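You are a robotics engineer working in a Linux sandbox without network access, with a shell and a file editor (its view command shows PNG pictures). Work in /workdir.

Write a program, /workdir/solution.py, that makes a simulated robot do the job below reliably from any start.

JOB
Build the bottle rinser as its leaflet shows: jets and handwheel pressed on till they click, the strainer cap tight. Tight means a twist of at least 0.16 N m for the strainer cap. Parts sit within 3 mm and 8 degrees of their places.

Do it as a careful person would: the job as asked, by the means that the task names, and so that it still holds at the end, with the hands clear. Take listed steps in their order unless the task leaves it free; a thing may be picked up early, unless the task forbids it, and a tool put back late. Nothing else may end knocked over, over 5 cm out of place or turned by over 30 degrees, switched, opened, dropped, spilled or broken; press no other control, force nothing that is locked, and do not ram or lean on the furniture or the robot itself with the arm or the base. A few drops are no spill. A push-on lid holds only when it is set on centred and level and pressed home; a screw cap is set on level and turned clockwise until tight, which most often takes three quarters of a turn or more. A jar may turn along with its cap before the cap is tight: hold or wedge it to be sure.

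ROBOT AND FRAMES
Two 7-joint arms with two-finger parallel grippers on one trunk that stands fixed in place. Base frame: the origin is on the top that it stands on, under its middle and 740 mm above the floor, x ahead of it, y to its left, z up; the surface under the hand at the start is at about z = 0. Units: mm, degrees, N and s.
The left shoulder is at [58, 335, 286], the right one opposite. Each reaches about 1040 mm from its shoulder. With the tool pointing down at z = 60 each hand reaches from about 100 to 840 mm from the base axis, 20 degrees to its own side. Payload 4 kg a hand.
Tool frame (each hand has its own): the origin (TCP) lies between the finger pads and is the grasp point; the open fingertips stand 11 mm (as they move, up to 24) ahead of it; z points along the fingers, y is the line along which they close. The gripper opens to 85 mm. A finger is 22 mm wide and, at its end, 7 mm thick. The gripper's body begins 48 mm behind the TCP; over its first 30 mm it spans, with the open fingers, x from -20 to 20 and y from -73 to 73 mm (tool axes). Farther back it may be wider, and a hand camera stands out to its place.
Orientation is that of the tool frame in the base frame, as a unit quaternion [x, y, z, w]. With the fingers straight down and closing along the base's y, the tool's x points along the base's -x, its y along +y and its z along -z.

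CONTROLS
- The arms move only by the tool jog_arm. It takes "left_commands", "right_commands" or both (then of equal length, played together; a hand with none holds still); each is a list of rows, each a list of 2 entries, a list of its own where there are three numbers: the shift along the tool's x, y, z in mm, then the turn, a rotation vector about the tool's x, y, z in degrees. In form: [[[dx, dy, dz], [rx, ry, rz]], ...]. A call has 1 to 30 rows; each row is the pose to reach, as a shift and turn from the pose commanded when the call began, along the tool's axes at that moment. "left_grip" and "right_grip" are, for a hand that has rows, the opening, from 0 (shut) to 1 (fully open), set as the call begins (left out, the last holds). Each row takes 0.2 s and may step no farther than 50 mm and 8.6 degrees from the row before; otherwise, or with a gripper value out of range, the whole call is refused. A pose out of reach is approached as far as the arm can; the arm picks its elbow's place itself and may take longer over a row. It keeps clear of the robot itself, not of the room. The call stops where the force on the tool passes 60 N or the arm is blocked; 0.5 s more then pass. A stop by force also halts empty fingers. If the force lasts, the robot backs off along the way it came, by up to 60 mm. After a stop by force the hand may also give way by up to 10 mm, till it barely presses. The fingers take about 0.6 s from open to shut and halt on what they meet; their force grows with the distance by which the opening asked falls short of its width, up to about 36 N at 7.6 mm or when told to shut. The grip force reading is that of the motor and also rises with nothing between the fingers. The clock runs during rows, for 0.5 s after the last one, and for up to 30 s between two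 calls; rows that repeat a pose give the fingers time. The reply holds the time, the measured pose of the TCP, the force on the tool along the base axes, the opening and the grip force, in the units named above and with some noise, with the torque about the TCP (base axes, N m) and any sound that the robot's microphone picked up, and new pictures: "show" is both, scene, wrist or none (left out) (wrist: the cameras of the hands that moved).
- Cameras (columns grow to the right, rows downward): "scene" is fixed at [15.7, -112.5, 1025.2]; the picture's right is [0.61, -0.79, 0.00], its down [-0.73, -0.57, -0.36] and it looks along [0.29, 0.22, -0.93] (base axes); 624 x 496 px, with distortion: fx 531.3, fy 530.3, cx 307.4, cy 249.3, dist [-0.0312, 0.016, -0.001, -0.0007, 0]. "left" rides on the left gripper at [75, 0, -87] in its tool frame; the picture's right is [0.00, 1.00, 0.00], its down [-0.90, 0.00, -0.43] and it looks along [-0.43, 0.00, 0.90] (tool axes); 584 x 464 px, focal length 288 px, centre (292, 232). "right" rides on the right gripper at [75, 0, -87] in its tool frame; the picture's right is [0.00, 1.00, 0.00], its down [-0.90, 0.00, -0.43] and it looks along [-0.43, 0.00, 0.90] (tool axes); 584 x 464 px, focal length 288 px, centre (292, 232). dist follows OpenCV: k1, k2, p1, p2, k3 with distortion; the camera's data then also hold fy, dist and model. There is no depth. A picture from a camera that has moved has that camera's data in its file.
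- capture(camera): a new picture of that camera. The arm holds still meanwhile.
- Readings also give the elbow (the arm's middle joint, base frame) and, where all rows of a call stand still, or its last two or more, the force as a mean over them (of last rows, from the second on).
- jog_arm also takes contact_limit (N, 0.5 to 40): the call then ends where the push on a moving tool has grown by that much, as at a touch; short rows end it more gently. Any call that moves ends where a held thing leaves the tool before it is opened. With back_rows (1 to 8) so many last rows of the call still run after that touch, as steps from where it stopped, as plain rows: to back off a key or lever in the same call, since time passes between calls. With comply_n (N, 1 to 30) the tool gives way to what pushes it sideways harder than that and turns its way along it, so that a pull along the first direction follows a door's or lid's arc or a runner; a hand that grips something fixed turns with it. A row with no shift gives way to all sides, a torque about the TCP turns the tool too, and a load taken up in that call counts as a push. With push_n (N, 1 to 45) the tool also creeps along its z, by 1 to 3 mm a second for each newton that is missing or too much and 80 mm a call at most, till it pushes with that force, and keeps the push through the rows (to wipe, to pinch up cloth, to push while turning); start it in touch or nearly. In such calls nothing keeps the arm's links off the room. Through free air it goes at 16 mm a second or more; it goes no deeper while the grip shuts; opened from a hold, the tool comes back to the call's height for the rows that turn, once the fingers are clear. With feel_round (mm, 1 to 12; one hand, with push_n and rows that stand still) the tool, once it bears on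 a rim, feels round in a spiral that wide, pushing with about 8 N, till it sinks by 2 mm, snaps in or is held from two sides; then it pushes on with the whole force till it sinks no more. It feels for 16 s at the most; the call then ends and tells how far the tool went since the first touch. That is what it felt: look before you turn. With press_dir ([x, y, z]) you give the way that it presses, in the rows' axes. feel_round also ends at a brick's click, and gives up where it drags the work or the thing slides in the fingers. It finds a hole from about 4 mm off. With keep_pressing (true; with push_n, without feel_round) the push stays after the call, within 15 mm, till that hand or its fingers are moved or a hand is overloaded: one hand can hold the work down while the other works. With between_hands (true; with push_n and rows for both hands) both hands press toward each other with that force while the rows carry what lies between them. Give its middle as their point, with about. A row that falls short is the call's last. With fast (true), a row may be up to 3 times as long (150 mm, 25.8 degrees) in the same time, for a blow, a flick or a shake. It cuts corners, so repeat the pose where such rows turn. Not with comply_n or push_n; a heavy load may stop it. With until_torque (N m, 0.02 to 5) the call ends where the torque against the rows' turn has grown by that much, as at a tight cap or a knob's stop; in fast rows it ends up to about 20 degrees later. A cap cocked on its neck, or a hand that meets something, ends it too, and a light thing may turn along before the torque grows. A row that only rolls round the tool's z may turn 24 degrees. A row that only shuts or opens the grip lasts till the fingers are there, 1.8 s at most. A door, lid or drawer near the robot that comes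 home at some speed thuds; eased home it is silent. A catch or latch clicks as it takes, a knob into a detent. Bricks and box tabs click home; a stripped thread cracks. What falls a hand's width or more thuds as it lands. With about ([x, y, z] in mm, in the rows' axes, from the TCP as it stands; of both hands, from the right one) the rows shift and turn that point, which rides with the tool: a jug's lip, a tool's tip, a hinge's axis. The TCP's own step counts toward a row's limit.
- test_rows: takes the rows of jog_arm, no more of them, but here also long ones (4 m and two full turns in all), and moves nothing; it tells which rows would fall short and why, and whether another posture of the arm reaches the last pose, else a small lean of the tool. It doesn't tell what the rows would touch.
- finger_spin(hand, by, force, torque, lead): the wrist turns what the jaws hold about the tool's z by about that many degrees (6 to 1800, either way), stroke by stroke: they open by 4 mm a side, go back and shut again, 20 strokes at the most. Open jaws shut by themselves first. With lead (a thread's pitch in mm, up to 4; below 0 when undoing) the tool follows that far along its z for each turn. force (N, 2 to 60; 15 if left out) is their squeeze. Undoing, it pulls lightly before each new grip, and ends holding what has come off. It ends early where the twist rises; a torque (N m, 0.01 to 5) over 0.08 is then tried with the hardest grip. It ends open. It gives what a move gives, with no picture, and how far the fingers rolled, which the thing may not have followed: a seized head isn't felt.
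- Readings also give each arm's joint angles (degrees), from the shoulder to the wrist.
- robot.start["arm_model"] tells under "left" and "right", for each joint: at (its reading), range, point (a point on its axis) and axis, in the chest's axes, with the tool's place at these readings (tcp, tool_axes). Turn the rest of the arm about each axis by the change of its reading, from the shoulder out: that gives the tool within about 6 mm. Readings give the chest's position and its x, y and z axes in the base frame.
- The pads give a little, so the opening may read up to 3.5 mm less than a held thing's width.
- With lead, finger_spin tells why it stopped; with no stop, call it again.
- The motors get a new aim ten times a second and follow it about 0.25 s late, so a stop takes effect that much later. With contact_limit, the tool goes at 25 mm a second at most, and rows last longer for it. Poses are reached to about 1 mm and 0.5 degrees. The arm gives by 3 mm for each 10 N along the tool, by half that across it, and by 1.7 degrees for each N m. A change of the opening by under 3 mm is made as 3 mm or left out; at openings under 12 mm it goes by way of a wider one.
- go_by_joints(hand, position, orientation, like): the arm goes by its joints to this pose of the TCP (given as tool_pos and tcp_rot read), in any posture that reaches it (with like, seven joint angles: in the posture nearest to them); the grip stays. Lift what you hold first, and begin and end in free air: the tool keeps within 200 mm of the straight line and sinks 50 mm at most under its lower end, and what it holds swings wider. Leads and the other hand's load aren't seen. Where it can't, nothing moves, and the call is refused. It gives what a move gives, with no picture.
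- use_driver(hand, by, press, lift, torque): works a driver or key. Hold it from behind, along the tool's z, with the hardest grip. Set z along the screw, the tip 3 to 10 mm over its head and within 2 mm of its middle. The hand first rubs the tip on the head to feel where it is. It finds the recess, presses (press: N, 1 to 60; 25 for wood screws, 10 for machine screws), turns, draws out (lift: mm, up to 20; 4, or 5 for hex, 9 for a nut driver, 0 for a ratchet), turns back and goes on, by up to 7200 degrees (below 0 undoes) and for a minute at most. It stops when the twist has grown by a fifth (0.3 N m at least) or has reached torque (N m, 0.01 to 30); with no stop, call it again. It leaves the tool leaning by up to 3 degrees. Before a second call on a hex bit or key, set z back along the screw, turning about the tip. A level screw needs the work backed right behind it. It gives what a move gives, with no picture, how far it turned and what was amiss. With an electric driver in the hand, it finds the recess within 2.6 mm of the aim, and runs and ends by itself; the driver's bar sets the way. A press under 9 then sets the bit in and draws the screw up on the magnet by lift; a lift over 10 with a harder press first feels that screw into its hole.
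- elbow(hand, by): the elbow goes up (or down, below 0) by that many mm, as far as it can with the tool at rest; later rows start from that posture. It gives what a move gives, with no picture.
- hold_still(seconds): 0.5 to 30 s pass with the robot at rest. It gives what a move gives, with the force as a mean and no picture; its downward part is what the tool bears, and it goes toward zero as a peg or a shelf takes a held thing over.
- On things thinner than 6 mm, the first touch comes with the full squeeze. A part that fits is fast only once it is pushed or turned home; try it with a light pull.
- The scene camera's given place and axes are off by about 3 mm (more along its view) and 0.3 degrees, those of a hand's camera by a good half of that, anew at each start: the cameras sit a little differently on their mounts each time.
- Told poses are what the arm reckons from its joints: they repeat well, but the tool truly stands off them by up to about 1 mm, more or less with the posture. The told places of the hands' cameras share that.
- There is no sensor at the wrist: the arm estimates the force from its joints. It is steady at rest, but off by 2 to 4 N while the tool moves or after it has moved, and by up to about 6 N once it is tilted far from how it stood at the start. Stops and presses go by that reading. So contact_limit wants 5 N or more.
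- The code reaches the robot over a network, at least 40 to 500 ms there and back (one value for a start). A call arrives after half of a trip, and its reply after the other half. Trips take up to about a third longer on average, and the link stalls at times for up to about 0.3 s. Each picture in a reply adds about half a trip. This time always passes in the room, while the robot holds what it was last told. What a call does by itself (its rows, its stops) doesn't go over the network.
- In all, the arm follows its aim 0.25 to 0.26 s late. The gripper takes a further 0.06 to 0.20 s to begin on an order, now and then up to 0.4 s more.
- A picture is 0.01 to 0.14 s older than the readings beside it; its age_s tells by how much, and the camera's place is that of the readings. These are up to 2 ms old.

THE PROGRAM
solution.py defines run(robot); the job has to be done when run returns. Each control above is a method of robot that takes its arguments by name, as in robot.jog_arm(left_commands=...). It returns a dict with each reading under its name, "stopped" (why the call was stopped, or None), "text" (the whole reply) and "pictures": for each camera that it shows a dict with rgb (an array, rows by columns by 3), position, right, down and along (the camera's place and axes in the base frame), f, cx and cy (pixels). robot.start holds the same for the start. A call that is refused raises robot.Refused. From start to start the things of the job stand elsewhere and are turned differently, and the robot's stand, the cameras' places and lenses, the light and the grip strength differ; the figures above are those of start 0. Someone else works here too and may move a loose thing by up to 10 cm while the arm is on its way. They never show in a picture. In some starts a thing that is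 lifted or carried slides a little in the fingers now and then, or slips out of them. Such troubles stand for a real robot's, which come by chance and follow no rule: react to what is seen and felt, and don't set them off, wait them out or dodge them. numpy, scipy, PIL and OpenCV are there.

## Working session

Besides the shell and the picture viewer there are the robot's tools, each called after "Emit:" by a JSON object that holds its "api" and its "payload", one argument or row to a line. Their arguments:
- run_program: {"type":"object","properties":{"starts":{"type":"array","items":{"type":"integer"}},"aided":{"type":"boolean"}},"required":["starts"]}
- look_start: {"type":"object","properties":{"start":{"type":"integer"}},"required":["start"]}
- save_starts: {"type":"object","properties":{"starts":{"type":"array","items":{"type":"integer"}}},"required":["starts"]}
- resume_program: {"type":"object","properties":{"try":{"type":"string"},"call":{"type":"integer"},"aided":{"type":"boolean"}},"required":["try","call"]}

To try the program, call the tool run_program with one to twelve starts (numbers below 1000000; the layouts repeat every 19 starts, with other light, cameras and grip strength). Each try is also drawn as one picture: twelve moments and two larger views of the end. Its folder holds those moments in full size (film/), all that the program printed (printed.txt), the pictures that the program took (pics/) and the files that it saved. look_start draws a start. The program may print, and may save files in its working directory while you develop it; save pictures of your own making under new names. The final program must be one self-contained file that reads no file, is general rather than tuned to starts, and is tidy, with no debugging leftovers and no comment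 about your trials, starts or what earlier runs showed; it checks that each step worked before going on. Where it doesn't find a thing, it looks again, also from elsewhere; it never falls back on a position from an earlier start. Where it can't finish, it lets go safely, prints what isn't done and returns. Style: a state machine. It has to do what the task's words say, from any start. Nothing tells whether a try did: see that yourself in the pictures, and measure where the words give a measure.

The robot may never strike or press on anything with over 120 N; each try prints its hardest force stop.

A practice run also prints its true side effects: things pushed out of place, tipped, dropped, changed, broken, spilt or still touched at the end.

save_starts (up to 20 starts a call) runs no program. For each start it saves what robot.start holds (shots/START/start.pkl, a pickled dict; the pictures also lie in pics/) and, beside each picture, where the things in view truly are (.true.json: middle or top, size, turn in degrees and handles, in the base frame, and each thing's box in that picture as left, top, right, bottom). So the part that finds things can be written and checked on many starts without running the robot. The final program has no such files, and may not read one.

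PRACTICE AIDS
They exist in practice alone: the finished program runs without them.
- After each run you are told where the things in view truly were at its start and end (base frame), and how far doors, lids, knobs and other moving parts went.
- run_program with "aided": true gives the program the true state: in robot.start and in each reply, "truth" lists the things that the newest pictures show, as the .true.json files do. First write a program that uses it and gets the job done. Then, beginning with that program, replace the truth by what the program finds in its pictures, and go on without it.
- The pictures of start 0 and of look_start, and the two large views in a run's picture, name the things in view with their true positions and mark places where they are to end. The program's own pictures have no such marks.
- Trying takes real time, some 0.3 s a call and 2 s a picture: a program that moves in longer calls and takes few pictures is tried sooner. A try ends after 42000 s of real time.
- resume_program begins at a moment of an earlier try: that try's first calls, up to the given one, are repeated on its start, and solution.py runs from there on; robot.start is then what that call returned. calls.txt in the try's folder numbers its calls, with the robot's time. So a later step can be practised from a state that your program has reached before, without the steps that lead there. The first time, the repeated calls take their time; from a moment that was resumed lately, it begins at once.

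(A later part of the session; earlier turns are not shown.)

```bash
cd /workdir && cat src/e_plan.py
```

```text
# ---------------------------------------------------------------- planning

# width, shut: the part's width where it is gripped, and the opening asked to hold it.
# band, heights, contact: the stretch of its axis that has this width, places to grip, and the wanted length of contact.
# pitch, spread: the best slant of the hand against it, and a slant by which that may well be missed. A ring is held
# so that the camera looks down its bore, since an error in depth then does no harm.
# mouth, entered, home: the level of its foot over the plate when on its seat's rim, when let go, and when fitted.
Spec = namedtuple("Spec", "width shut band heights contact pitch spread mouth entered home")
SPECS = {"strainer": Spec(17.6, 14.0, (1, 33), (19, 24, 28), 10, 8, 45, 22.4, 8.0, 1.0),
         "cap": Spec(34.6, 28.0, (1, 26), (13, 18), 15, 0, 45, 22.4, 19.0, 12.5),
         "handwheel": Spec(35.6, 28.0, (10, 22), (16,), 11, 0, 45, 19.7, 14.0, 10.0),
         "seal": Spec(34.0, 32.3, (0.5, 8.5), (4.5,), 7, 28, 16, 12.4, 11.0, 0.0),
         "cone": Spec(52.0, 48.0, (12.5, 28), (20,), 13, 10, 30, 12.4, 9.0, 9.0),
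         "jet": Spec(13.6, 0.0, (17, 74), (30, 36, 58, 62), 20, 0, 25, 12.4, 4.4, 3.0)}
# How much wider the fingers open to let go of a part, and how wide they open while a jet changes hands.
RELEASE, HANDOVER = 9.0, 42.0
SPINS = turn(UP, np.arange(0.0, 360.0, 10.0))
BOOM = np.linspace((30, 0, 100, 45), (-130, 0, 780, 55), 14)

Choice = namedtuple("Choice", "cost index pos rot q")
Grasp = namedtuple("Grasp", "cost part pos rot q opening purpose")


class Trouble(Exception):
    """Something didn't go as planned."""


def shell(boxes, step):
    """Points on the faces of boxes."""
    points = []
    for low, high in boxes:
        lines = [np.linspace(a, b, int(np.ceil((b - a) / step)) + 1) for a, b in zip(low, high)]
        grid = np.stack(np.meshgrid(*lines), -1).reshape(-1, 3)
        points.append(grid[(np.isclose(grid, low) | np.isclose(grid, high)).any(1)])
    return np.concatenate(points)


@functools.lru_cache(maxsize=None)
def gripper(width, opened):
    """Points (tool frame) on the fingers and on the rest of the hand, as it opens from one width to another."""
    boxes = finger_boxes(width, opened)
    fingers = [0, 1, 5, 6]
    return shell(boxes[fingers], 3.5), shell(np.concatenate([np.delete(boxes, fingers, 0), WRIST_BOXES]), 8.0)


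@functools.lru_cache(maxsize=None)
def holds(kind):
    """Ways to hold a part, in groups: pitch, height, the part's axes and the places of its foot (tool frame), costs."""
    spec, groups = SPECS[kind], []
    tip = finger_reach(spec.width)
    spots = np.array([(x, 0, tip - depth) for x in (0, -3, 3, -5.5, 5.5, -7.5, 7.5)
                      for depth in (0.8, 1.6, 2.4, 3.5, 5, 6.5, 8, 10, 13, 17)])
    line = np.arange(spec.band[0] + 0.25, spec.band[1], 0.5)
    for pitch in range(-170, 181, 10):
        rot = tool_axes(0.0, pitch).T
        for height in spec.heights:
            feet = spots - height * rot[:, 2]
            x, _, z = np.moveaxis(feet[:, None] + line[:, None] * rot[:, 2], 2, 0)
            inside = np.minimum(11 - np.abs(x), np.minimum(tip - z, z - tip + 37))
            length = 0.5 * (inside > 0).sum(1)
            cost = (4 * np.maximum(0, 1 - length / spec.contact) + 0.3 * np.maximum(0, min(6, spec.contact / 2) - inside.max(1))
                    + 0.03 * np.abs(spots[:, 0]))
            good = length > 0.5 * spec.contact
            groups.append((pitch, height, rot, feet[good], cost[good]))
    return groups


def for_seating(kind, pitch, height):
    """The cost of a hold for putting a part on its seat. A jet goes in well only when it is held by its top."""
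    spec = SPECS[kind]
    if not -60 <= pitch <= 100 or kind == "jet" and (abs(pitch) > 30 or height < 50):
        return np.inf
    return ((pitch - spec.pitch) / spec.spread) ** 2 + 0.5 * (pitch < -20) + 6.0 * (pitch > 75)


def for_passing(kind, pitch, height):
    return 1.5 if kind == "jet" and 60 <= abs(pitch) <= 100 and height < 50 else np.inf


def for_moving(kind, pitch, height):
    return 0.1 * min(for_seating(kind, pitch, height), 5.0)


def taking(held):
    """The pose (in the holding tool's frame) at which the other hand can take a held jet by its top, or None."""
    width = SPECS["jet"].width
    rot = frame(-held.axis, UP)
    points = np.concatenate(gripper(width, HANDOVER))[:, None] @ rot.T
    low, high = np.moveaxis(np.concatenate([finger_boxes(width, HANDOVER), WRIST_BOXES]), 1, 0)
    for height in range(48, 63, 2):
        pos = held.at((0, 0, height + finger_reach(width)))
        if not ((pos + points > low - 6) & (pos + points < high + 6)).all(2).any():
            return Choice(0.2 * (height - 48), None, pos, rot, None)
    return None


def spun(thing, rot):
    """The tool's axes, over all spins about a part's axis, when the part has the given axes in the tool's frame."""
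    return frame(thing.axis, UP) @ SPINS @ rot.T


def way_in(rot):
    """The direction, as near to upward as can be, from which open fingers come down over a part."""
    return unit(UP - rot[2, 1] * rot[:, 1])


class Planner:
    """Plans for one arm, clear of the terrain, of the camera's boom and of the other arm."""

    # For the fingers and for the rest of the hand: the least height over the terrain, and the cost of coming
    # within each radius of it. Within the first radius, that height may be missed by GRAZE at the most.
    GRAZE = 2.0
    MARGINS = ((1.4, ((0, 6.0), (2, 3.0), (4, 1.0), (8, 0.4))), (4.0, ((6, 6.0), (10, 1.5), (16, 0.5))))

    def __init__(self, arm, other, terrain, floor, firm=None):
        """The hand travels above the level floor. firm is what it must not touch, if less than the whole terrain."""
        self.arm, self.chain, self.terrain, self.floor, self.firm = arm, arm.chain, terrain, floor, firm or terrain
        self.obstacles = np.concatenate([BOOM, other.chain.balls(other.q)[0], other.column()])

    def crowding(self, body, pos, rot):
        """The cost of the hand's nearness to things, for a batch of poses; endless where it meets firm ones."""
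        cost = np.zeros(len(pos))
        for points, (least, grades) in zip(body, self.MARGINS):
            world = pos[:, None] + points @ rot.transpose(0, 2, 1)
            cells, level = Terrain.cells(world), world[..., 2] - least
            cost[(level + self.GRAZE < self.firm.widened(grades[0][0])[cells]).any(1)] = np.inf
            for radius, price in grades:
                cost += price * (level < self.terrain.widened(radius)[cells]).any(1)
            cost += np.minimum(3 * np.maximum(0, (self.terrain.heights[cells] - level).max(1)), 10)
        return cost

    def room(self, q):
        """How far the arm's links keep from everything, for a batch of postures."""
        balls = self.chain.balls(q)
        links = balls[:, :Chain.LINKS]
        over = (links[..., 2] - links[..., 3] - self.terrain.height(links, 44)).min(1)
        apart = np.linalg.norm(balls[:, :, None, :3] - self.obstacles[:, :3], axis=3)
        return np.minimum(over, (apart - balls[..., 3:] - self.obstacles[:, 3]).min((1, 2)))

    def posture(self, pos, rot):
        """The best posture for a pose and its cost, which is endless if there is none."""
        q = self.chain.postures(pos, rot)
        if not len(q):
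            return None, np.inf
        room, margin, places = self.room(q), self.chain.margin(q), self.chain.forward(q)[0]
        cost = (np.maximum(0, 680 - places[:, 3, 2]) / 300 + (np.maximum(0, 16 - margin) / 9) ** 2
                + np.maximum(0, 50 - room) / 30 + 3.0 * (q[:, 5] < 8) + 0.6 * (q[:, 1] < -10)
                + np.abs(q[:, [0, 2, 4]]).sum(1) / 700 + np.abs(q - self.arm.q).max(1) / 500)
        behind_boom = ((places[:, :6, 0] < 130) & (self.arm.side * places[:, :6, 1] < 130)).any(1)
        cost[(room < 8) | (margin < 3) | behind_boom | (np.abs(q[:, 0]) > 120)] = np.inf
        for shunned in self.arm.shunned:
            cost[np.abs(q - shunned).max(1) < 25] = np.inf
        return q[cost.argmin()], cost.min()

    def choose(self, pos, rot, prior, body, further=None):
        """The cheapest of many tool poses, or None. further(index, posture) gives a cost that is slow to reckon."""
        order = np.argsort(prior)
        best, queue = Choice(np.inf, *[None] * 4), []
        for start in range(0, len(order), 24):
            batch = order[start:start + 24]
            for cost, index in zip(prior[batch] + self.crowding(body, pos[batch], rot[batch]), batch):
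                heapq.heappush(queue, (cost, index))
            floor = prior[order[start + 24]] if start + 24 < len(order) else np.inf
            while queue and queue[0][0] <= floor and queue[0][0] < best.cost - 0.5:
                cost, index = heapq.heappop(queue)
                q, strain = self.posture(pos[index], rot[index])
                cost += strain
                if further and cost < best.cost:
                    cost += further(index, q)
                if cost < best.cost:
                    best = Choice(cost, index, pos[index], rot[index], q)
            if floor >= best.cost - 0.5:
                break
        return best if best.cost < np.inf else None

    def lift(self, points, pos, rot, least, way=UP):
        """How far from a pose, along a way, points of the tool's frame stand well clear of the terrain."""
        lifts = np.arange(least, 180.0, 4.0)
        return lifts[np.argmax(self.clears(points, pos + lifts[:, None] * way, rot[None], 6, 13))]

    def shifted(self, q, pos, rot, rounds=6):
        """The posture that the arm comes to on a short way from q to a pose, or None if it can't."""
        q, miss = self.chain.follow(q, pos, rot, rounds)
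        return q[0] if miss[0] < 1 and self.chain.margin(q)[0] > 1 and self.room(q)[0] > 0 else None

    def vantage(self, point, depth, side, hint):
        """A pose, turned about like the hint, from which the hand's camera shows a point well."""
        pitches = np.repeat((-50, -35, -20, 0, 15, 30, 45), 24)
        rot = tool_axes(np.tile(np.arange(0.0, 360.0, 15.0), 7), pitches)
        pos = point - rot @ (49 - 0.3 * depth, side, depth)
        prior = angle(rot[..., 1], hint[:, 1]) / 120 + ((pitches - 8) / 30) ** 2
        width = int(self.arm.width)
        points = np.concatenate(gripper(width, width))
        return self.choose(pos, rot, prior, gripper(width, width),
                           lambda i, q: 0.0 if self.clears(points, pos[[i]], rot[[i]], 10, 16)[0] else np.inf)

    def placing(self, held, goals):
        """A pose that brings a held part to one of the goals, given with their costs; index tells which."""
        width = SPECS[held.kind].width
        rot = np.concatenate([spun(goal, frame(held.axis)) for goal, _ in goals])
        pos = np.repeat([goal.pos for goal, _ in goals], len(SPINS), 0) - rot @ held.pos
        prior = np.repeat([cost for _, cost in goals], len(SPINS)) + 3 * np.abs(rot[:, 2, 1]) + 0.5 * (1 + rot[:, 2, 2])
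        usable = np.flatnonzero((rot[:, 2, 2] < 0.2) & (np.abs(rot[:, 2, 1]) < 0.5))
        pos, rot = pos[usable], rot[usable]
        best = self.choose(pos, rot, prior[usable], gripper(width, width + RELEASE),
                           lambda i, q: np.inf if self.shifted(q, pos[i] + 70 * UP, rot[i]) is None else 0.0)
        return best and best._replace(index=usable[best.index] // len(SPINS))

    def upright(self, point, width, opened, axis):
        """A pose, fingers down, with the fingertips at a point; they close the way that an axis leans."""
        rot = SPINS @ tool_axes(0.0)
        pos = np.tile(point + finger_reach(width) * UP, (len(rot), 1))
        return self.choose(pos, rot, 8 * np.abs(rot[:, :, 0] @ axis), gripper(width, opened))

    def grips(self, part, opening, purpose, noise):
        """Tool poses at which the fingertips go round a part, each with its cost and with how the part is then held."""
        options, tip = [], finger_reach(SPECS[part.kind].width)
        corners = np.array([(x, y * (opening / 2 + 7.5), tip) for x in (-11, 11) for y in (-1, 1)])
        for pitch, height, axes, feet, costs in holds(part.kind):
            rots, bias = spun(part, axes), purpose(part.kind, pitch, height)
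            for rot in rots[(rots[:, 2, 2] < -0.25) & (np.abs(rots[:, 2, 1]) < 0.8) & (bias < np.inf)]:
                places = part.pos - feet @ rot.T
                world = places[:, None] + corners @ rot.T
                free = np.flatnonzero((world[..., 2] > self.firm.height(world)).all(1))
                lean = (angle(rot[:, 2], -UP) / 50) ** 2 + abs(rot[2, 1]) + bias + noise()
                low = world[..., 2].min(1) < self.firm.height(world).max(1) + 1.4
                options += [(places[i], rot, costs[i] + lean, Thing(part.kind, feet[i], axes))
                            for i in free[np.argsort((costs + low)[free])[:3]]]
        return options

    def grasp(self, part, purpose, onward, noise):
        """The best grasp of a part for a purpose, or None. onward(held) chooses the pose that is to follow."""
        width, found, placings = SPECS[part.kind].width, [], {}
        for gap, price in ((9.0, 0.0), (5.0, 0.8), (2.5, 2.5)):
            options = self.grips(part, width + 2 * gap, purpose, noise)
            if not options:
                continue
            pos, rot, prior, helds = (np.array(column) for column in zip(*options))
            if found and found[-1].cost < price + prior.min() + 1.5:
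                break
            body = gripper(width, width + 2 * gap)

            def further(i, q):
                path = pos[i] + np.array([8.0, 18.0, 30.0, 60.0])[:, None] * way_in(rot[i])
                if self.shifted(q, path[-1], rot[i]) is None:
                    return np.inf
                key = (*np.round(helds[i].axis, 2), *np.round(helds[i].pos / 4))
                if key not in placings:
                    placings[key] = onward(helds[i])
                swept = self.crowding(body, path, np.tile(rot[i], (len(path), 1, 1))).max()
                return 0.3 * swept + (placings[key].cost if placings[key] else np.inf)

            best = self.choose(pos, rot, prior + price, body, further)
            if best:
                found.append(Grasp(best.cost, part, best.pos, best.rot, best.q, width + 2 * gap, purpose))
        return min(found, key=lambda grasp: grasp.cost, default=None)

    def clears(self, points, pos, rot, radius, height):
        world = pos[:, None] + points @ rot.transpose(0, 2, 1)
        return (world[..., 2] > np.maximum(self.terrain.height(world, radius), self.floor) + height).all(1)

    def leg_cost(self, points, start, end):
        """What a move by the joints costs beyond its length: endless if it would meet something or stray."""
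        q = np.linspace(start, end, int(np.abs(end - start).max() / 2.5) + 3)
        places, _, rot = self.chain.forward(q)
        pos = places[:, 7]
        if (segment_distance(pos, pos[0], pos[-1]).max() > 170 or pos[:, 2].min() < min(pos[0, 2], pos[-1, 2]) - 35
                or self.room(q)[1:].min() < 0 or not self.clears(points, pos, rot, 4, 4)[1:].all()):
            return np.inf
        gone = np.abs(q - start).max(1)
        midway = np.minimum(gone, gone[-1] - gone) > 7
        return 0.0 if self.clears(points, pos[midway], rot[midway], 18, 16).all() else 150.0

    def route(self, points, goal, banned):
        """Postures by which the arm can go from where it is to a goal posture, or None."""
        start = self.chain.follow(self.arm.q, self.arm.pos, self.arm.rot)[0][0]
        nodes = [start, goal]
        ends = self.chain.forward(nodes)[0][:, 7]
        for share in (0.0, 0.25, 0.5, 0.75, 1.0):
            q = start + share * (goal - start)
            rot = self.chain.forward(q)[2][0]
            level = ends[0] + share * (ends[1] - ends[0])
            level[2] = max(level[2], 130.0 * (0 < share < 1))
            nodes += [self.shifted(q, level + lift * UP, rot, 12) for lift in (40, 100, 190)]
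        rest = self.posture(self.arm.rest, tool_axes(90.0 * self.arm.side))[0]
        nodes += [] if rest is None else [np.append(rest[:6], roll) for roll in (start[6], goal[6])]
        nodes = [node for node in nodes if node is not None]
        queue, reached = [(0.0, (0,), True)], set()
        while queue:
            cost, path, checked = heapq.heappop(queue)
            if path[-1] in reached or cost == np.inf:
                continue
            if not checked:
                leg = nodes[path[-2]], nodes[path[-1]]
                if not any(np.abs(np.subtract(leg, other)).max() < 3 for other in banned):
                    heapq.heappush(queue, (cost + self.leg_cost(points, *leg), path, True))
                continue
            if path[-1] == 1:
                return [nodes[index] for index in path]
            reached.add(path[-1])
            for index, node in enumerate(nodes):
                heapq.heappush(queue, (cost + 15 + np.abs(node - nodes[path[-1]]).max(), path + (index,), False))
        return None
```

```bash
cd /workdir && cat src/d_world.py
```

```text
# ---------------------------------------------------------------- the bench

class Terrain:
    """A height map of the bench."""

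    CELL = 2.0
    CORNER = np.array([-200.0, -900.0])
    CELLS = (550, 900)
    PLACES = np.moveaxis(np.indices(CELLS), 0, -1) * CELL + CORNER

    def __init__(self, heights=0.0, parts=()):
        self.heights = np.full(self.CELLS, heights, np.float32)
        self.grown = {}
        for part in parts:
            self.add_points(part.at(part.shape.skin))

    @classmethod
    def cells(cls, points):
        index = ((np.asarray(points)[..., :2] - cls.CORNER) / cls.CELL + 0.5).astype(int)
        return np.clip(index[..., 0], 0, cls.CELLS[0] - 1), np.clip(index[..., 1], 0, cls.CELLS[1] - 1)

    @classmethod
    def local(cls, thing):
        """The cells' places in the frame of an upright thing."""
        return (cls.PLACES - thing.pos[:2]) @ thing.rot[:2, :2]

    def add_points(self, points):
        np.maximum.at(self.heights, self.cells(points), points[:, 2].astype(np.float32))

    def add_block(self, thing, low, high):
        """A block in a thing's frame, from its low corner (x, y) to its high one (x, y, z)."""
        x, y = np.meshgrid(np.arange(low[0], high[0] + 0.1), np.arange(low[1], high[1] + 0.1))
        self.add_points(thing.at(np.stack([x.ravel(), y.ravel(), np.full(x.size, high[2])], 1)))

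    def widened(self, radius):
        """The map of the greatest heights within a radius."""
        if radius not in self.grown:
            size = 2 * int(round(radius / self.CELL)) + 1
            self.grown[radius] = cv2.dilate(self.heights, cv2.getStructuringElement(cv2.MORPH_ELLIPSE, (size, size)))
        return self.grown[radius]

    def height(self, points, radius=0):
        return self.widened(radius)[self.cells(points)]

    def gaps(self, thing):
        """The least and the most that a part may float over what lies under it, if it is placed to within 4 mm."""
        skin = thing.at(thing.shape.skin[::9])
        under = self.height(skin + 4.0 * heading(np.arange(0.0, 360.0, 60.0))[:, None])
        gaps = np.percentile(skin[:, 2] - under, 3, axis=1)
        return gaps.min(), gaps.max()

    def hides(self, points, eye):
        path = points + unit(eye - points) * np.array([5.0, 10.0, 17.0, 26.0])[:, None, None]
        return (path[..., 2] < self.height(path)).any(0)

    def meet(self, view, pixel, lift):
        """Where a pixel's ray first comes within lift of the ground."""
        path = view.on_level(pixel, np.arange(140.0, -1.0, -2.0)[:, None])
        return path[np.argmax(path[:, 2] <= self.height(path) + lift)]


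COUNTS = {"jet": 4, "seal": 4, "handwheel": 1, "cap": 1, "cone": 4, "strainer": 1}
FOUND = {"jet": 0.33, "seal": 0.4, "handwheel": 0.36, "cap": 0.45, "cone": 0.48, "strainer": 0.42}
SURE = {"jet": 0.48, "seal": 0.6, "handwheel": 0.5, "cap": 0.62, "cone": 0.68, "strainer": 0.62}
SEATED = {"jet": 0.25, "seal": 0.4, "handwheel": 0.4, "cap": 0.65, "cone": 0.5, "strainer": 0.6}
# The colours that hold true over the shining plate and in the hand's shadow.
HUES = ("blue", "red", "orange")


class Bench:
    """What is known of the bench: the fixed things, the loose parts and the fitted ones."""

    def __init__(self, shoulders):
        self.board = self.base = self.leaflet = self.cloth = None
        self.loose, self.fitted, self.refuted = [], {}, []
        self.stands = np.zeros(Terrain.CELLS)
        for centre, radius, top in [(shoulder[:2], 48, 340) for shoulder in shoulders] + [((12, 0), 62, 105)]:
            self.stands[np.linalg.norm(Terrain.PLACES - centre, axis=2) < radius] = top
        self.barred = self.stands > 0
        unexplored = np.maximum(140, 1.39 * (Terrain.PLACES[..., 0] - 440))
        self.fixed = np.maximum(self.stands, unexplored)
        # The level below which a part may lie that hasn't been seen.
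        self.unseen = 100.0

    def furnish(self, board, base, leaflet, cloth):
        self.board, self.base, self.leaflet, self.cloth = board, base, leaflet, cloth
        ground = Terrain(np.maximum(self.stands, 135 * cloth))
        ground.add_block(board, (-130, -350), (130, 350, 0))
        ground.add_block(board, (83, -306), (113, -110, RACK_Z - BOARD_Z))
        ground.add_block(base, (-82, -113), (82, 113, 0))
        ground.add_block(base, (82, -95), (104, -81, -5))
        ground.add_block(base, STEM_PLACE[:2] - 11, STEM_PLACE + (11, 11, 0))
        for post, place in SHAPES["base"].posts:
            ground.add_points(base.at(post.skin + place))
        behind, along = np.moveaxis(Terrain.local(leaflet), 2, 0)
        slope = np.where((behind > -1) & (np.abs(along) < 213), 2 + 1.39 * behind, 0)
        self.fixed = np.maximum(ground.heights, np.where(behind > 230, 900, slope))
        self.barred = (self.stands > 0) | cloth | (slope > 15) | (behind > 200)

    def refit_edges(self, views):
        """Places the board and the leaflet as near pictures show them, since an arm errs a little with its posture."""
        board, leaflet = (fit(thing, views, (1.5, 1.5, 0.05, 0.01, 0.01, 0.3), (5, 4, 3, 2), others=self.parts())
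                          for thing in (self.board, self.leaflet))
        self.furnish(board, self.base, leaflet, self.cloth)

    def parts(self, without=None):
        return [part for part in self.loose + list(self.fitted.values()) if part is not without]

    def terrain(self, without=None):
        return Terrain(self.fixed, self.parts(without))

    def on_base(self, part):
        x, y, z = (part.centre - self.base.pos) @ self.base.rot
        return abs(x) < 85 and abs(y) < 115 and z > 0

    def lacking(self, kind):
        return COUNTS[kind] - sum(part.kind == kind for part in self.parts())

    def update(self, views, near=None):
        """Measures anew the loose parts that the pictures show, and seeks those that are lacking."""
        ground = Terrain(self.fixed, self.fitted.values())
        doubtful = []
        for part in list(self.loose):
            seeing = best_views(views, part.centre, 4)
            if len(seeing) < 2 or (near is not None and np.linalg.norm(part.centre - near) > 130):
                continue
            again = settle(part, seeing, ground, neighbours(part, self.parts(part)))
            if again.score > FOUND[part.kind]:
                part.pos, part.rot, part.score = again.pos, again.rot, again.score
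            else:
                self.refuted.append(part)
            if again.score < SURE[part.kind]:
                self.loose.remove(part)
                doubtful += [part] * (again.score > FOUND[part.kind])
        for kind in COUNTS:
            if self.lacking(kind):
                options = [part for part in doubtful if part.kind == kind]
                options += find_parts(kind, self.lacking(kind), views, ground, self.barred, self.parts())
                for part in sorted(options, key=self.belief, reverse=True):
                    if self.lacking(kind) and not any(overlaps(part, other) for other in self.parts()):
                        self.adopt(part, doubtful)
        self.unseen = 42.0
        for maps in (View.colour, View.grain, cue):
            maps.cache_clear()

    def belief(self, part):
        """A part's score, less for an odd stance, an odd place, or a place that a close look has refuted."""
        refuted = sum(old.kind == part.kind and overlaps(old, part) for old in self.refuted)
        odd = part.kind != "jet" and part.axis[2] < 0.9 and abs(part.axis[2]) > 0.15
        far = (np.abs((part.centre - self.board.pos) @ self.board.rot)[:2] > (270, 470)).any()
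        return part.score * 0.7 ** refuted * 0.85 ** (int(odd) + int(far or self.on_base(part)))

    def adopt(self, part, earlier):
        """Adds a loose part; one that lies where an earlier one lay carries on that one's record."""
        for old in earlier:
            if old is not part and old.kind == part.kind and overlaps(old, part):
                old.pos, old.rot, old.score = part.pos, part.rot, part.score
                part = old
        self.loose.append(part)

    def free_spots(self, near, side):
        """Two roomy places, on the board or beside it, where a hand can put a part down."""
        heights = self.terrain().heights
        x, y = np.moveaxis(Terrain.PLACES, 2, 0)
        room = sum(ndimage.distance_transform_edt((np.abs(heights - level) < 1) & ~self.barred) for level in (0, BOARD_Z))
        merit = np.minimum(room * Terrain.CELL, 75) - 0.06 * np.hypot(x - near[0], y - near[1])
        merit[(x < 170) | (x > 470) | (side * y < -40) | (side * y > 440) | (np.hypot(x - 60, side * y - 335) < 190)] = -99
        spots = []
        for _ in range(2):
            cell = np.unravel_index(merit.argmax(), merit.shape)
            spots.append(np.append(Terrain.PLACES[cell], heights[cell]))
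            merit[np.hypot(x - x[cell], y - y[cell]) < 70] = -99
        return spots


# ---------------------------------------------------------------- finding things

def stances(kind):
    """Directions that a loose part's axis may have."""
    rings = {"jet": [(0, 1), (15, 8), (30, 16), (45, 24), (60, 30), (73, 36), (84, 40), (95, 48), (107, 36), (120, 24),
                     (140, 16), (160, 8)],
             "strainer": [(0, 1), (35, 8), (65, 12), (90, 16)],
             "seal": [(0, 1), (30, 8), (55, 10), (85, 8)],
             "cone": [(0, 1), (27, 8), (58, 12), (90, 12), (120, 10), (150, 8), (180, 1)]}
    rings = rings.get(kind, [(0, 1), (25, 6), (60, 12), (90, 16), (120, 12), (155, 6), (180, 1)])
    return np.concatenate([np.sin(np.radians(tilt)) * heading(np.arange(count) * 360.0 / count)
                           + np.cos(np.radians(tilt)) * UP for tilt, count in rings])


def slide(thing, view, radius):
    """Shifts a thing on its level, by up to radius, to where it matches a picture best."""
    points, tangents, weights, spots, colours = thing.outline(view.pos)
    if ((points - view.pos) @ view.rot[:, 2]).min() < 40:
        return thing
    uv = view.project(points)
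    du, dv = unit(view.project(points + 0.1 * tangents) - uv).T
    middle = view.project(thing.centre)
    reach = int(radius * view.f / ((thing.centre - view.pos) @ view.rot[:, 2])) + 2
    low = np.floor(uv.min(0)).astype(int) - 2
    width, height = np.ceil(uv.max(0)).astype(int) + 3 - low
    window = np.float32([[1, 0, reach - low[0]], [0, 1, reach - low[1]]])

    def match(image, pixels, values):
        pattern = np.zeros((height, width) + image.shape[2:], np.float32)
        col, row = (np.round(pixels).astype(int) - low).clip(0, (width - 1, height - 1)).T
        np.add.at(pattern, (row, col), values)
        patch = cv2.warpAffine(image, window, (width + 2 * reach, height + 2 * reach), flags=cv2.INTER_NEAREST)
        return cv2.matchTemplate(patch, pattern, cv2.TM_CCORR)

    doubled = np.stack([dv * dv - du * du, -2 * du * dv], 1) * (weights / weights.sum())[:, None]
    merit = cv2.GaussianBlur(match(view.grain(thing.kind), uv, doubled), (0, 0), 0.7)
    if len(spots):
        merit *= sum(match(view.colour(name), view.project(spots[colours == name]), 1.0 / len(spots))
                     for name in set(colours)) ** 2
    _, best, _, where = cv2.minMaxLoc(merit)
    found = thing.shifted(view.on_level(middle + where - reach, thing.centre[2]) - thing.centre)
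    found.score = best
    return found


def agreement(thing, view, others=(), margin=2.0, hues=None):
    """How well a picture bears a thing out (0 to 1), and the share of the thing that it shows.

    With hues, only those of the thing's colours are asked for.
    """
    _, uv, normals, weights, share = view.trace(thing, others, margin)
    if len(uv) < 8:
        return 0.0, 0.0
    doubled = np.stack([normals[:, 0] ** 2 - normals[:, 1] ** 2, 2 * normals[:, 0] * normals[:, 1]], 1)
    along = np.sum(sample(view.grain(thing.kind), uv[None])[0] * doubled, 1)
    score = max(0.0, float(along @ weights / weights.sum()))
    spots, colours = thing.outline(view.pos)[3:]
    shown = view.shows(spots, margin)
    for other in others:
        shown &= ~other.hides(spots, view.pos)
    for name in set(colours[shown]).intersection(hues or colours):
        score *= float(sample(view.colour(name), view.project(spots[shown & (colours == name)])[None]).mean())
    return score, share


def judge(thing, views, others=(), least=2, hues=None):
    """Sets a thing's score from the pictures that show enough of it, the better ones counting more."""
    scores = [score for score, share in (agreement(thing, view, others, hues=hues) for view in views) if share > 0.3]
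    scores = sorted(scores + [0.0] * (least - len(scores)), reverse=True)
    thing.score = float(np.average(scores, weights=0.6 ** np.arange(len(scores))))
    return thing


def by_score(thing):
    return thing.score


def neighbours(thing, parts):
    return [part for part in parts if np.linalg.norm((part.centre - thing.centre)[:2]) < 100]


def best_views(views, point, count, size=20.0):
    """The pictures that show a place whole, nearest and steepest first."""
    around = point + size * heading(np.arange(0.0, 360.0, 60.0))
    showing = [view for view in views if view.shows(around).all() and angle(view.pos - point, UP) < 58]
    return sorted(showing, key=lambda v: np.linalg.norm(v.pos - point) ** 2 / (v.pos[2] - point[2]))[:count]


def settle(thing, views, ground, others=()):
    """Fits a part to the pictures. It is taken to stand upright where that suits them nearly as well."""
    others = [ground, *others]
    ray = (views[0].pos - thing.centre) / (views[0].pos[2] - thing.centre[2])
    thing = max((judge(thing.shifted(rise * ray), views, others) for rise in (0, -4, 4, -8, 8)), key=by_score)
    options = [thing, thing.flipped()] if thing.kind == "cap" else [thing]
    thing = max((judge(fit(option, views, (5, 5, 5, 15, 15, 15), (4, 3, 3, 2, 2, 1.5), others=others), views, others)
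                 for option in options), key=by_score)
    if thing.kind in ("seal", "strainer") and thing.axis[2] < 0:
        thing = judge(thing.flipped(), views, others)
    foot = ground.height(thing.centre + 7.0 * heading(np.arange(0.0, 360.0, 45.0)))
    if thing.kind == "jet" or thing.axis[2] < 0.8 or np.ptp(foot) > 1:
        return thing
    upright = Thing(thing.kind, (*thing.centre[:2], foot[0]), np.eye(3))
    upright = judge(fit(upright, views, (5, 5, 0.3, 0.01, 0.01, 0.01), (4, 3, 2, 1.5), others=others), views, others)
    return upright if upright.score > 0.92 * thing.score else thing


@functools.lru_cache(maxsize=28)
def cue(kind, view):
    """A map of where a picture hints at a part of a kind, and the size in pixels of such a hint."""
    size = (9.0 if kind == "jet" else 1.4 * SHAPES[kind].radius) * view.f / view.pos[2]
    strength = {"seal": lambda: view.colour("blue"),
                "handwheel": lambda: view.colour("red"),
                "jet": lambda: view.colour("orange"),
                "cap": lambda: 0.5 * view.colour("dark") * view.colour("grey"),
                "cone": lambda: 1.5 * np.linalg.norm(view.grain(kind), axis=2) * view.colour("white"),
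                "strainer": lambda: np.linalg.norm(view.grain(kind), axis=2) * view.colour("pale")}[kind]()
    return cv2.GaussianBlur(strength, (0, 0), 0.5 * size), size


def hints(kind, view, ground, barred):
    """The places and pixels at which a picture hints at a part of a kind."""
    strength, size = cue(kind, view)
    peaks = (strength == ndimage.maximum_filter(strength, int(size) + 3)) & (strength > 0.22)
    found = []
    for pixel in np.argwhere(peaks)[:200, ::-1]:
        point = ground.meet(view, pixel, 12.0)
        if (angle(view.pos - point, UP) < 52 and not barred[Terrain.cells(point)] and view.shows(point[None], 6.0)[0]
                and all(np.linalg.norm(point - other) > 8 for other, _ in found)):
            found.append((point, pixel))
    return found


def jet_guesses(view, pixel, views, ground):
    """Poses of a jet whose orange tip shows at a pixel; the other pictures tell the tip's height."""
    path = view.on_level(pixel, np.arange(4.0, 135.0, 2.0)[:, None])
    seen = np.array([other.shows(path) for other in views])
    orange = np.array([sample(cue("jet", other)[0], other.project(path)[None])[0] for other in views])
    tip = path[np.argmax((seen * (orange - 0.15)).sum(0))]
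    jets = [Thing("jet", tip - 72.0 * axis, frame(axis)) for axis in stances("jet")]
    return [jet for jet in jets if rests(jet, ground, 5.0)]


def guesses(kind, view, pixel, ground):
    """Poses, over all stances, of a part that rests on the ground where a pixel looks."""
    shape = SHAPES[kind]
    floor = float(ground.height(ground.meet(view, pixel, 12.0)))
    depths = [(axis, -((shape.skin[::7] - shape.middle) @ frame(axis)[2]).min()) for axis in stances(kind)]
    return [Thing.about(kind, view.on_level(pixel, floor + depth), axis) for axis, depth in depths]


def overlaps(a, b):
    """Whether two parts would take up the same room."""
    if a.kind == b.kind == "jet":
        return min(np.linalg.norm(a.at((0, 0, z)) - b.at((0, 0, z))) for z in (13, 40, 73)) < 9
    if a.kind != b.kind and "cone" in (a.kind, b.kind):
        return np.linalg.norm(a.centre - b.centre) < 6
    cores = [np.linspace(t.at((0, 0, 8)), t.at((0, 0, 73)), 14) if t.kind == "jet" else t.centre[None] for t in (a, b)]
    apart = np.linalg.norm(cores[0][:, None] - cores[1], axis=2).min()
    return apart < 0.6 * sum(6 if t.kind == "jet" else min(t.shape.radius, t.shape.height) for t in (a, b))


def rests(part, ground, slack=0.0):
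    """Whether a part lies on the ground, or is a jet that stands in a hole."""
    stands_in_hole = part.kind == "jet" and part.axis[2] > 0.95
    least, most = ground.gaps(part)
    return most > -5 - slack - 11 * stands_in_hole and least < 12 + slack


def find_parts(kind, wanted, views, ground, barred, known):
    """Parts of a kind that the pictures show, other than the known ones; upright ones are sought first."""
    found, seeds = [], []

    def explained(view, point):
        parts = [part for part in known if part.kind != "cone" or kind == "cone"]
        parts += [part for part in found if part.score > SURE[kind]]
        return any(part.hides((point + (point - view.pos) * (part.kind == kind))[None], view.pos)[0] for part in parts)

    hinted = [(view, point, pixel) for view in views for point, pixel in hints(kind, view, ground, barred)]
    for view, point, pixel in sorted(hinted, key=lambda seed: np.linalg.norm(seed[0].pos - seed[1])):
        if sum(np.linalg.norm(point - other) < 14 for _, other, _ in seeds) < 2 and not explained(view, point):
            options = jet_guesses(view, pixel, views, ground) if kind == "jet" else guesses(kind, view, pixel, ground)
            seeds.append((view, point, options))
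    radius = {"jet": 4.0, "cone": 24.0}.get(kind, 12.0)
    for upright in (True, False):
        leads = [(view, point, sorted((slide(guess, view, radius) for guess in options
                                       if (guess.axis[2] > 0.99) == upright), key=by_score, reverse=True)[:3])
                 for view, point, options in seeds if not explained(view, point)]
        leads = sorted((lead for lead in leads if lead[2]), key=lambda lead: -lead[2][0].score)
        for view, point, options in leads[:12 if upright else 45]:
            if sum(part.score > SURE[kind] for part in found) >= wanted:
                return found
            if explained(view, point):
                continue
            options = [settle(guess, [view] + [v for v in best_views(views, guess.centre, 4) if v is not view][:3],
                              ground) for guess in options if guess.score > 0.18]
            options = [part for part in options if part.score > FOUND[kind] and rests(part, ground)
                       and not any(overlaps(part, other) and other.score > part.score for other in found)]
            if options:
                part = max(options, key=by_score)
                found = [other for other in found if not overlaps(part, other)] + [part]
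    return found


def colour_votes(views, name, level):
    """For each cell of the bench, the share of the pictures showing it in which it has a colour."""
    cells = Terrain.PLACES[::2, ::2].reshape(-1, 2)
    points = np.column_stack([cells, np.full(len(cells), level)])
    votes, counts = np.zeros(len(points)), np.zeros(len(points))
    for view in views:
        shown = np.linalg.norm(points - view.pos, axis=1) < 1.7 * view.pos[2]
        shown[shown] = view.shows(points[shown], 8.0)
        col, row = np.round(view.project(points[shown])).astype(int).T
        votes[shown] += view.colour(name)[row, col]
        counts[shown] += 1
    share = (votes / np.maximum(counts, 1)).reshape(Terrain.CELLS[0] // 2, -1)
    return np.kron(share, np.ones((2, 2)))


def find_board(views, yellow):
    labels, count = ndimage.label(yellow)
    if not count:
        return None
    patch = labels == np.argmax(np.bincount(labels[yellow]))
    centre, size, degrees = cv2.minAreaRect(Terrain.PLACES[patch].astype(np.float32))
    if abs(max(size) - 700) > 40 or abs(min(size) - 260) > 40:
        return None
    yaw = (degrees + (90 if size[0] > size[1] else 0) + 90) % 180 - 90
    board = Thing("board", (*centre, BOARD_Z), turn(UP, yaw))
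    return fit(board, views, (10, 10, 0.05, 0.01, 0.01, 3), (8, 6, 4, 3, 2))


def find_base(views, board, yellow, shape):
    depth = ndimage.distance_transform_edt(~yellow & (np.abs(Terrain.local(board)) < (130, 350)).all(2))
    centre = np.append(Terrain.PLACES[depth > 0.9 * depth.max()].mean(0), PLATE_Z)
    seeing = best_views(views, centre, 4, 70.0)
    if not seeing:
        return None
    options = [slide(Thing("base", centre, turn(UP, yaw) @ board.rot, shape), seeing[0], 30.0)
               for yaw in np.arange(0.0, 360.0, 3.0)]
    base = fit(max(options, key=by_score), seeing, (10, 10, 0.5, 0.01, 0.01, 5), (5, 4, 3, 3, 2))
    return base if judge(base, seeing).score > 0.2 else None


def find_leaflet(views, board):
    """The leaflet leans back beyond the board; its lower edge is placed first, then its sides."""

    def contrast(leaflet, points, inward):
        total = []
        for view in views:
            inner, outer = leaflet.at(points + inward), leaflet.at(points - inward)
            shown = view.shows(inner, 6.0) & (np.linalg.norm(inner - view.pos, axis=1) < 450)
            if shown.any():
                pair = np.stack([view.project(inner[shown]), view.project(outer[shown])])
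                total += list(np.clip(-np.diff(sample(view.log, pair)[..., 1], axis=0)[0], -0.4, 0.4))
        return np.sum(total) / (len(total) + 5)

    def best(options, points, inward):
        return max(options, key=lambda leaflet: contrast(leaflet, points, inward))

    views = [view for view in views if view.shows(board.at([(190, y, 0) for y in range(-200, 201, 50)])).sum() > 1]
    lower, inward = np.array([(0, y, 2.0) for y in range(-140, 141, 20)]), np.array([2.5, 0, 1.5])
    leaflet = best([Thing("leaflet", board.at((x, 0, -BOARD_Z)), turn(UP, yaw) @ board.rot)
                    for x in range(140, 270, 3) for yaw in range(-8, 9)], lower, inward)
    if contrast(leaflet, lower, inward) < 0.05:
        return None
    ends = np.array([(0.723 * z, y, z + 2) for z in range(5, 120, 12) for y in (-210, 210)])
    leaflet = best([leaflet.shifted(y * leaflet.rot[:, 1]) for y in range(-180, 181, 3)], ends, ends * (0, -3 / 210, 0))
    return fit(leaflet, views, (3, 3, 0.1, 0.01, 0.01, 1), (2, 2, 1.5))


def find_furniture(views, assembly):
    """The board, the base, the leaflet and the cells under the cloth; None if one of the three isn't seen."""
    yellow = ndimage.binary_opening(colour_votes(views, "yellow", BOARD_Z) > 0.45, iterations=2)
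    board = find_board(views, yellow)
    base = board and find_base(views, board, yellow, assembly)
    leaflet = base and find_leaflet(views, board)
    cloth = ndimage.binary_opening(colour_votes(views, "blue", 45.0) > 0.4, iterations=14)
    return leaflet and (board, base, leaflet, ndimage.binary_dilation(cloth, iterations=8))


def held_pose(held, view, others, unsettled):
    """Fits a held part (tool frame) to a picture; it may have slid between the pads.

    One picture tells little of depth, so slides are taken to go downward. A wide swing is plain to see only on a jet;
    on other parts it is sought only if they are unsettled, that is, just picked up from a slant.
    """
    pos, rot = view.tool_pos, view.tool_rot
    down = unit(-rot[2] * (1, 0, 1))
    ways = np.stack([np.cross((0.0, 1.0, 0.0), down), (0.0, 1.0, 0.0), down], 1)
    pads = np.array([0.0, 0.0, finger_reach(SPECS[held.kind].width) - 8.0])
    squat = held.kind in ("cap", "handwheel", "seal")

    def fitted(guess, depth, swing):
        slack = (2.0, 0.5, depth, 0.7, swing, 0.7)
        return judge(fit(guess, [view], slack, (5, 4, 3, 2, 2, 1.5), rot @ ways, others, 1.0), [view], others, 1, HUES)

    def sought(spin, count, swing):
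        guesses = [held.moved(pads - spin @ pads + ways @ (aside, 0, drop), spin).moved(pos, rot)
                   for drop in range(-6, 13, 3) for aside in (0, -2.5, 2.5)]
        guesses.sort(key=lambda guess: -agreement(guess, view, others, 1.0, HUES)[0])
        return [fitted(guess, 1.0, swing) for guess in guesses[:count]]

    def ends(part):
        return view.project(part.at([(0, 0, 0), (0, 0, part.shape.height)]))

    def better(options, gain, least):
        other = max(options, key=by_score)
        apart = np.abs(ends(other) - ends(best)).max() > 2.5
        return other if apart and other.score > max(gain * best.score, least) else best

    best, usual = fitted(held.moved(pos, rot), 0.15, 0.2 if squat else 2.0), 0.8 * max(held.score, SURE[held.kind])
    if best.score < usual:
        best = better(sought(np.eye(3), 4, 0.3), 1.2, 0.3)
    if best.score < usual and (unsettled or held.kind == "jet"):
        spins = turn((0.0, 1.0, 0.0), np.arange(-30.0, 31.0, 6.0))
        best = better([part for spin in spins for part in sought(spin, 2, 3.0)], 1.6 if squat else 1.2, SURE[held.kind])
    found = best.seen_from(pos, rot) if best.score > 0.15 else held.shifted(0.0)
    found.score = best.score
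    return found


def seated_pose(home, rise, views, others):
    """Fits a part that was left on its seat, up to rise over its home and maybe askew."""

    def judged(part):
        return judge(part, views, others, hues=HUES)

    upright = [home.shifted(level * UP) for level in np.arange(0.0, rise + 3.0, 3.0)]
    options = list(upright)
    for way in heading(np.arange(0.0, 360.0, 45.0)):
        if home.kind in ("jet", "strainer"):
            options += [Thing(part.kind, part.pos, frame(unit(UP + lean * way)))
                        for part in upright[1:] for lean in (0.07, 0.14)]
        else:
            options.append(Thing.about(home.kind, home.centre + (rise - 3) * UP + 3 * way, unit(UP + 0.3 * way)))
    options = sorted(map(judged, options), key=by_score, reverse=True)[:6]
    return max((judged(fit(option, views, (3, 3, 3, 8, 8, 8), (4, 3, 3, 2, 2, 1.5), others=others))
                for option in options), key=by_score)
```

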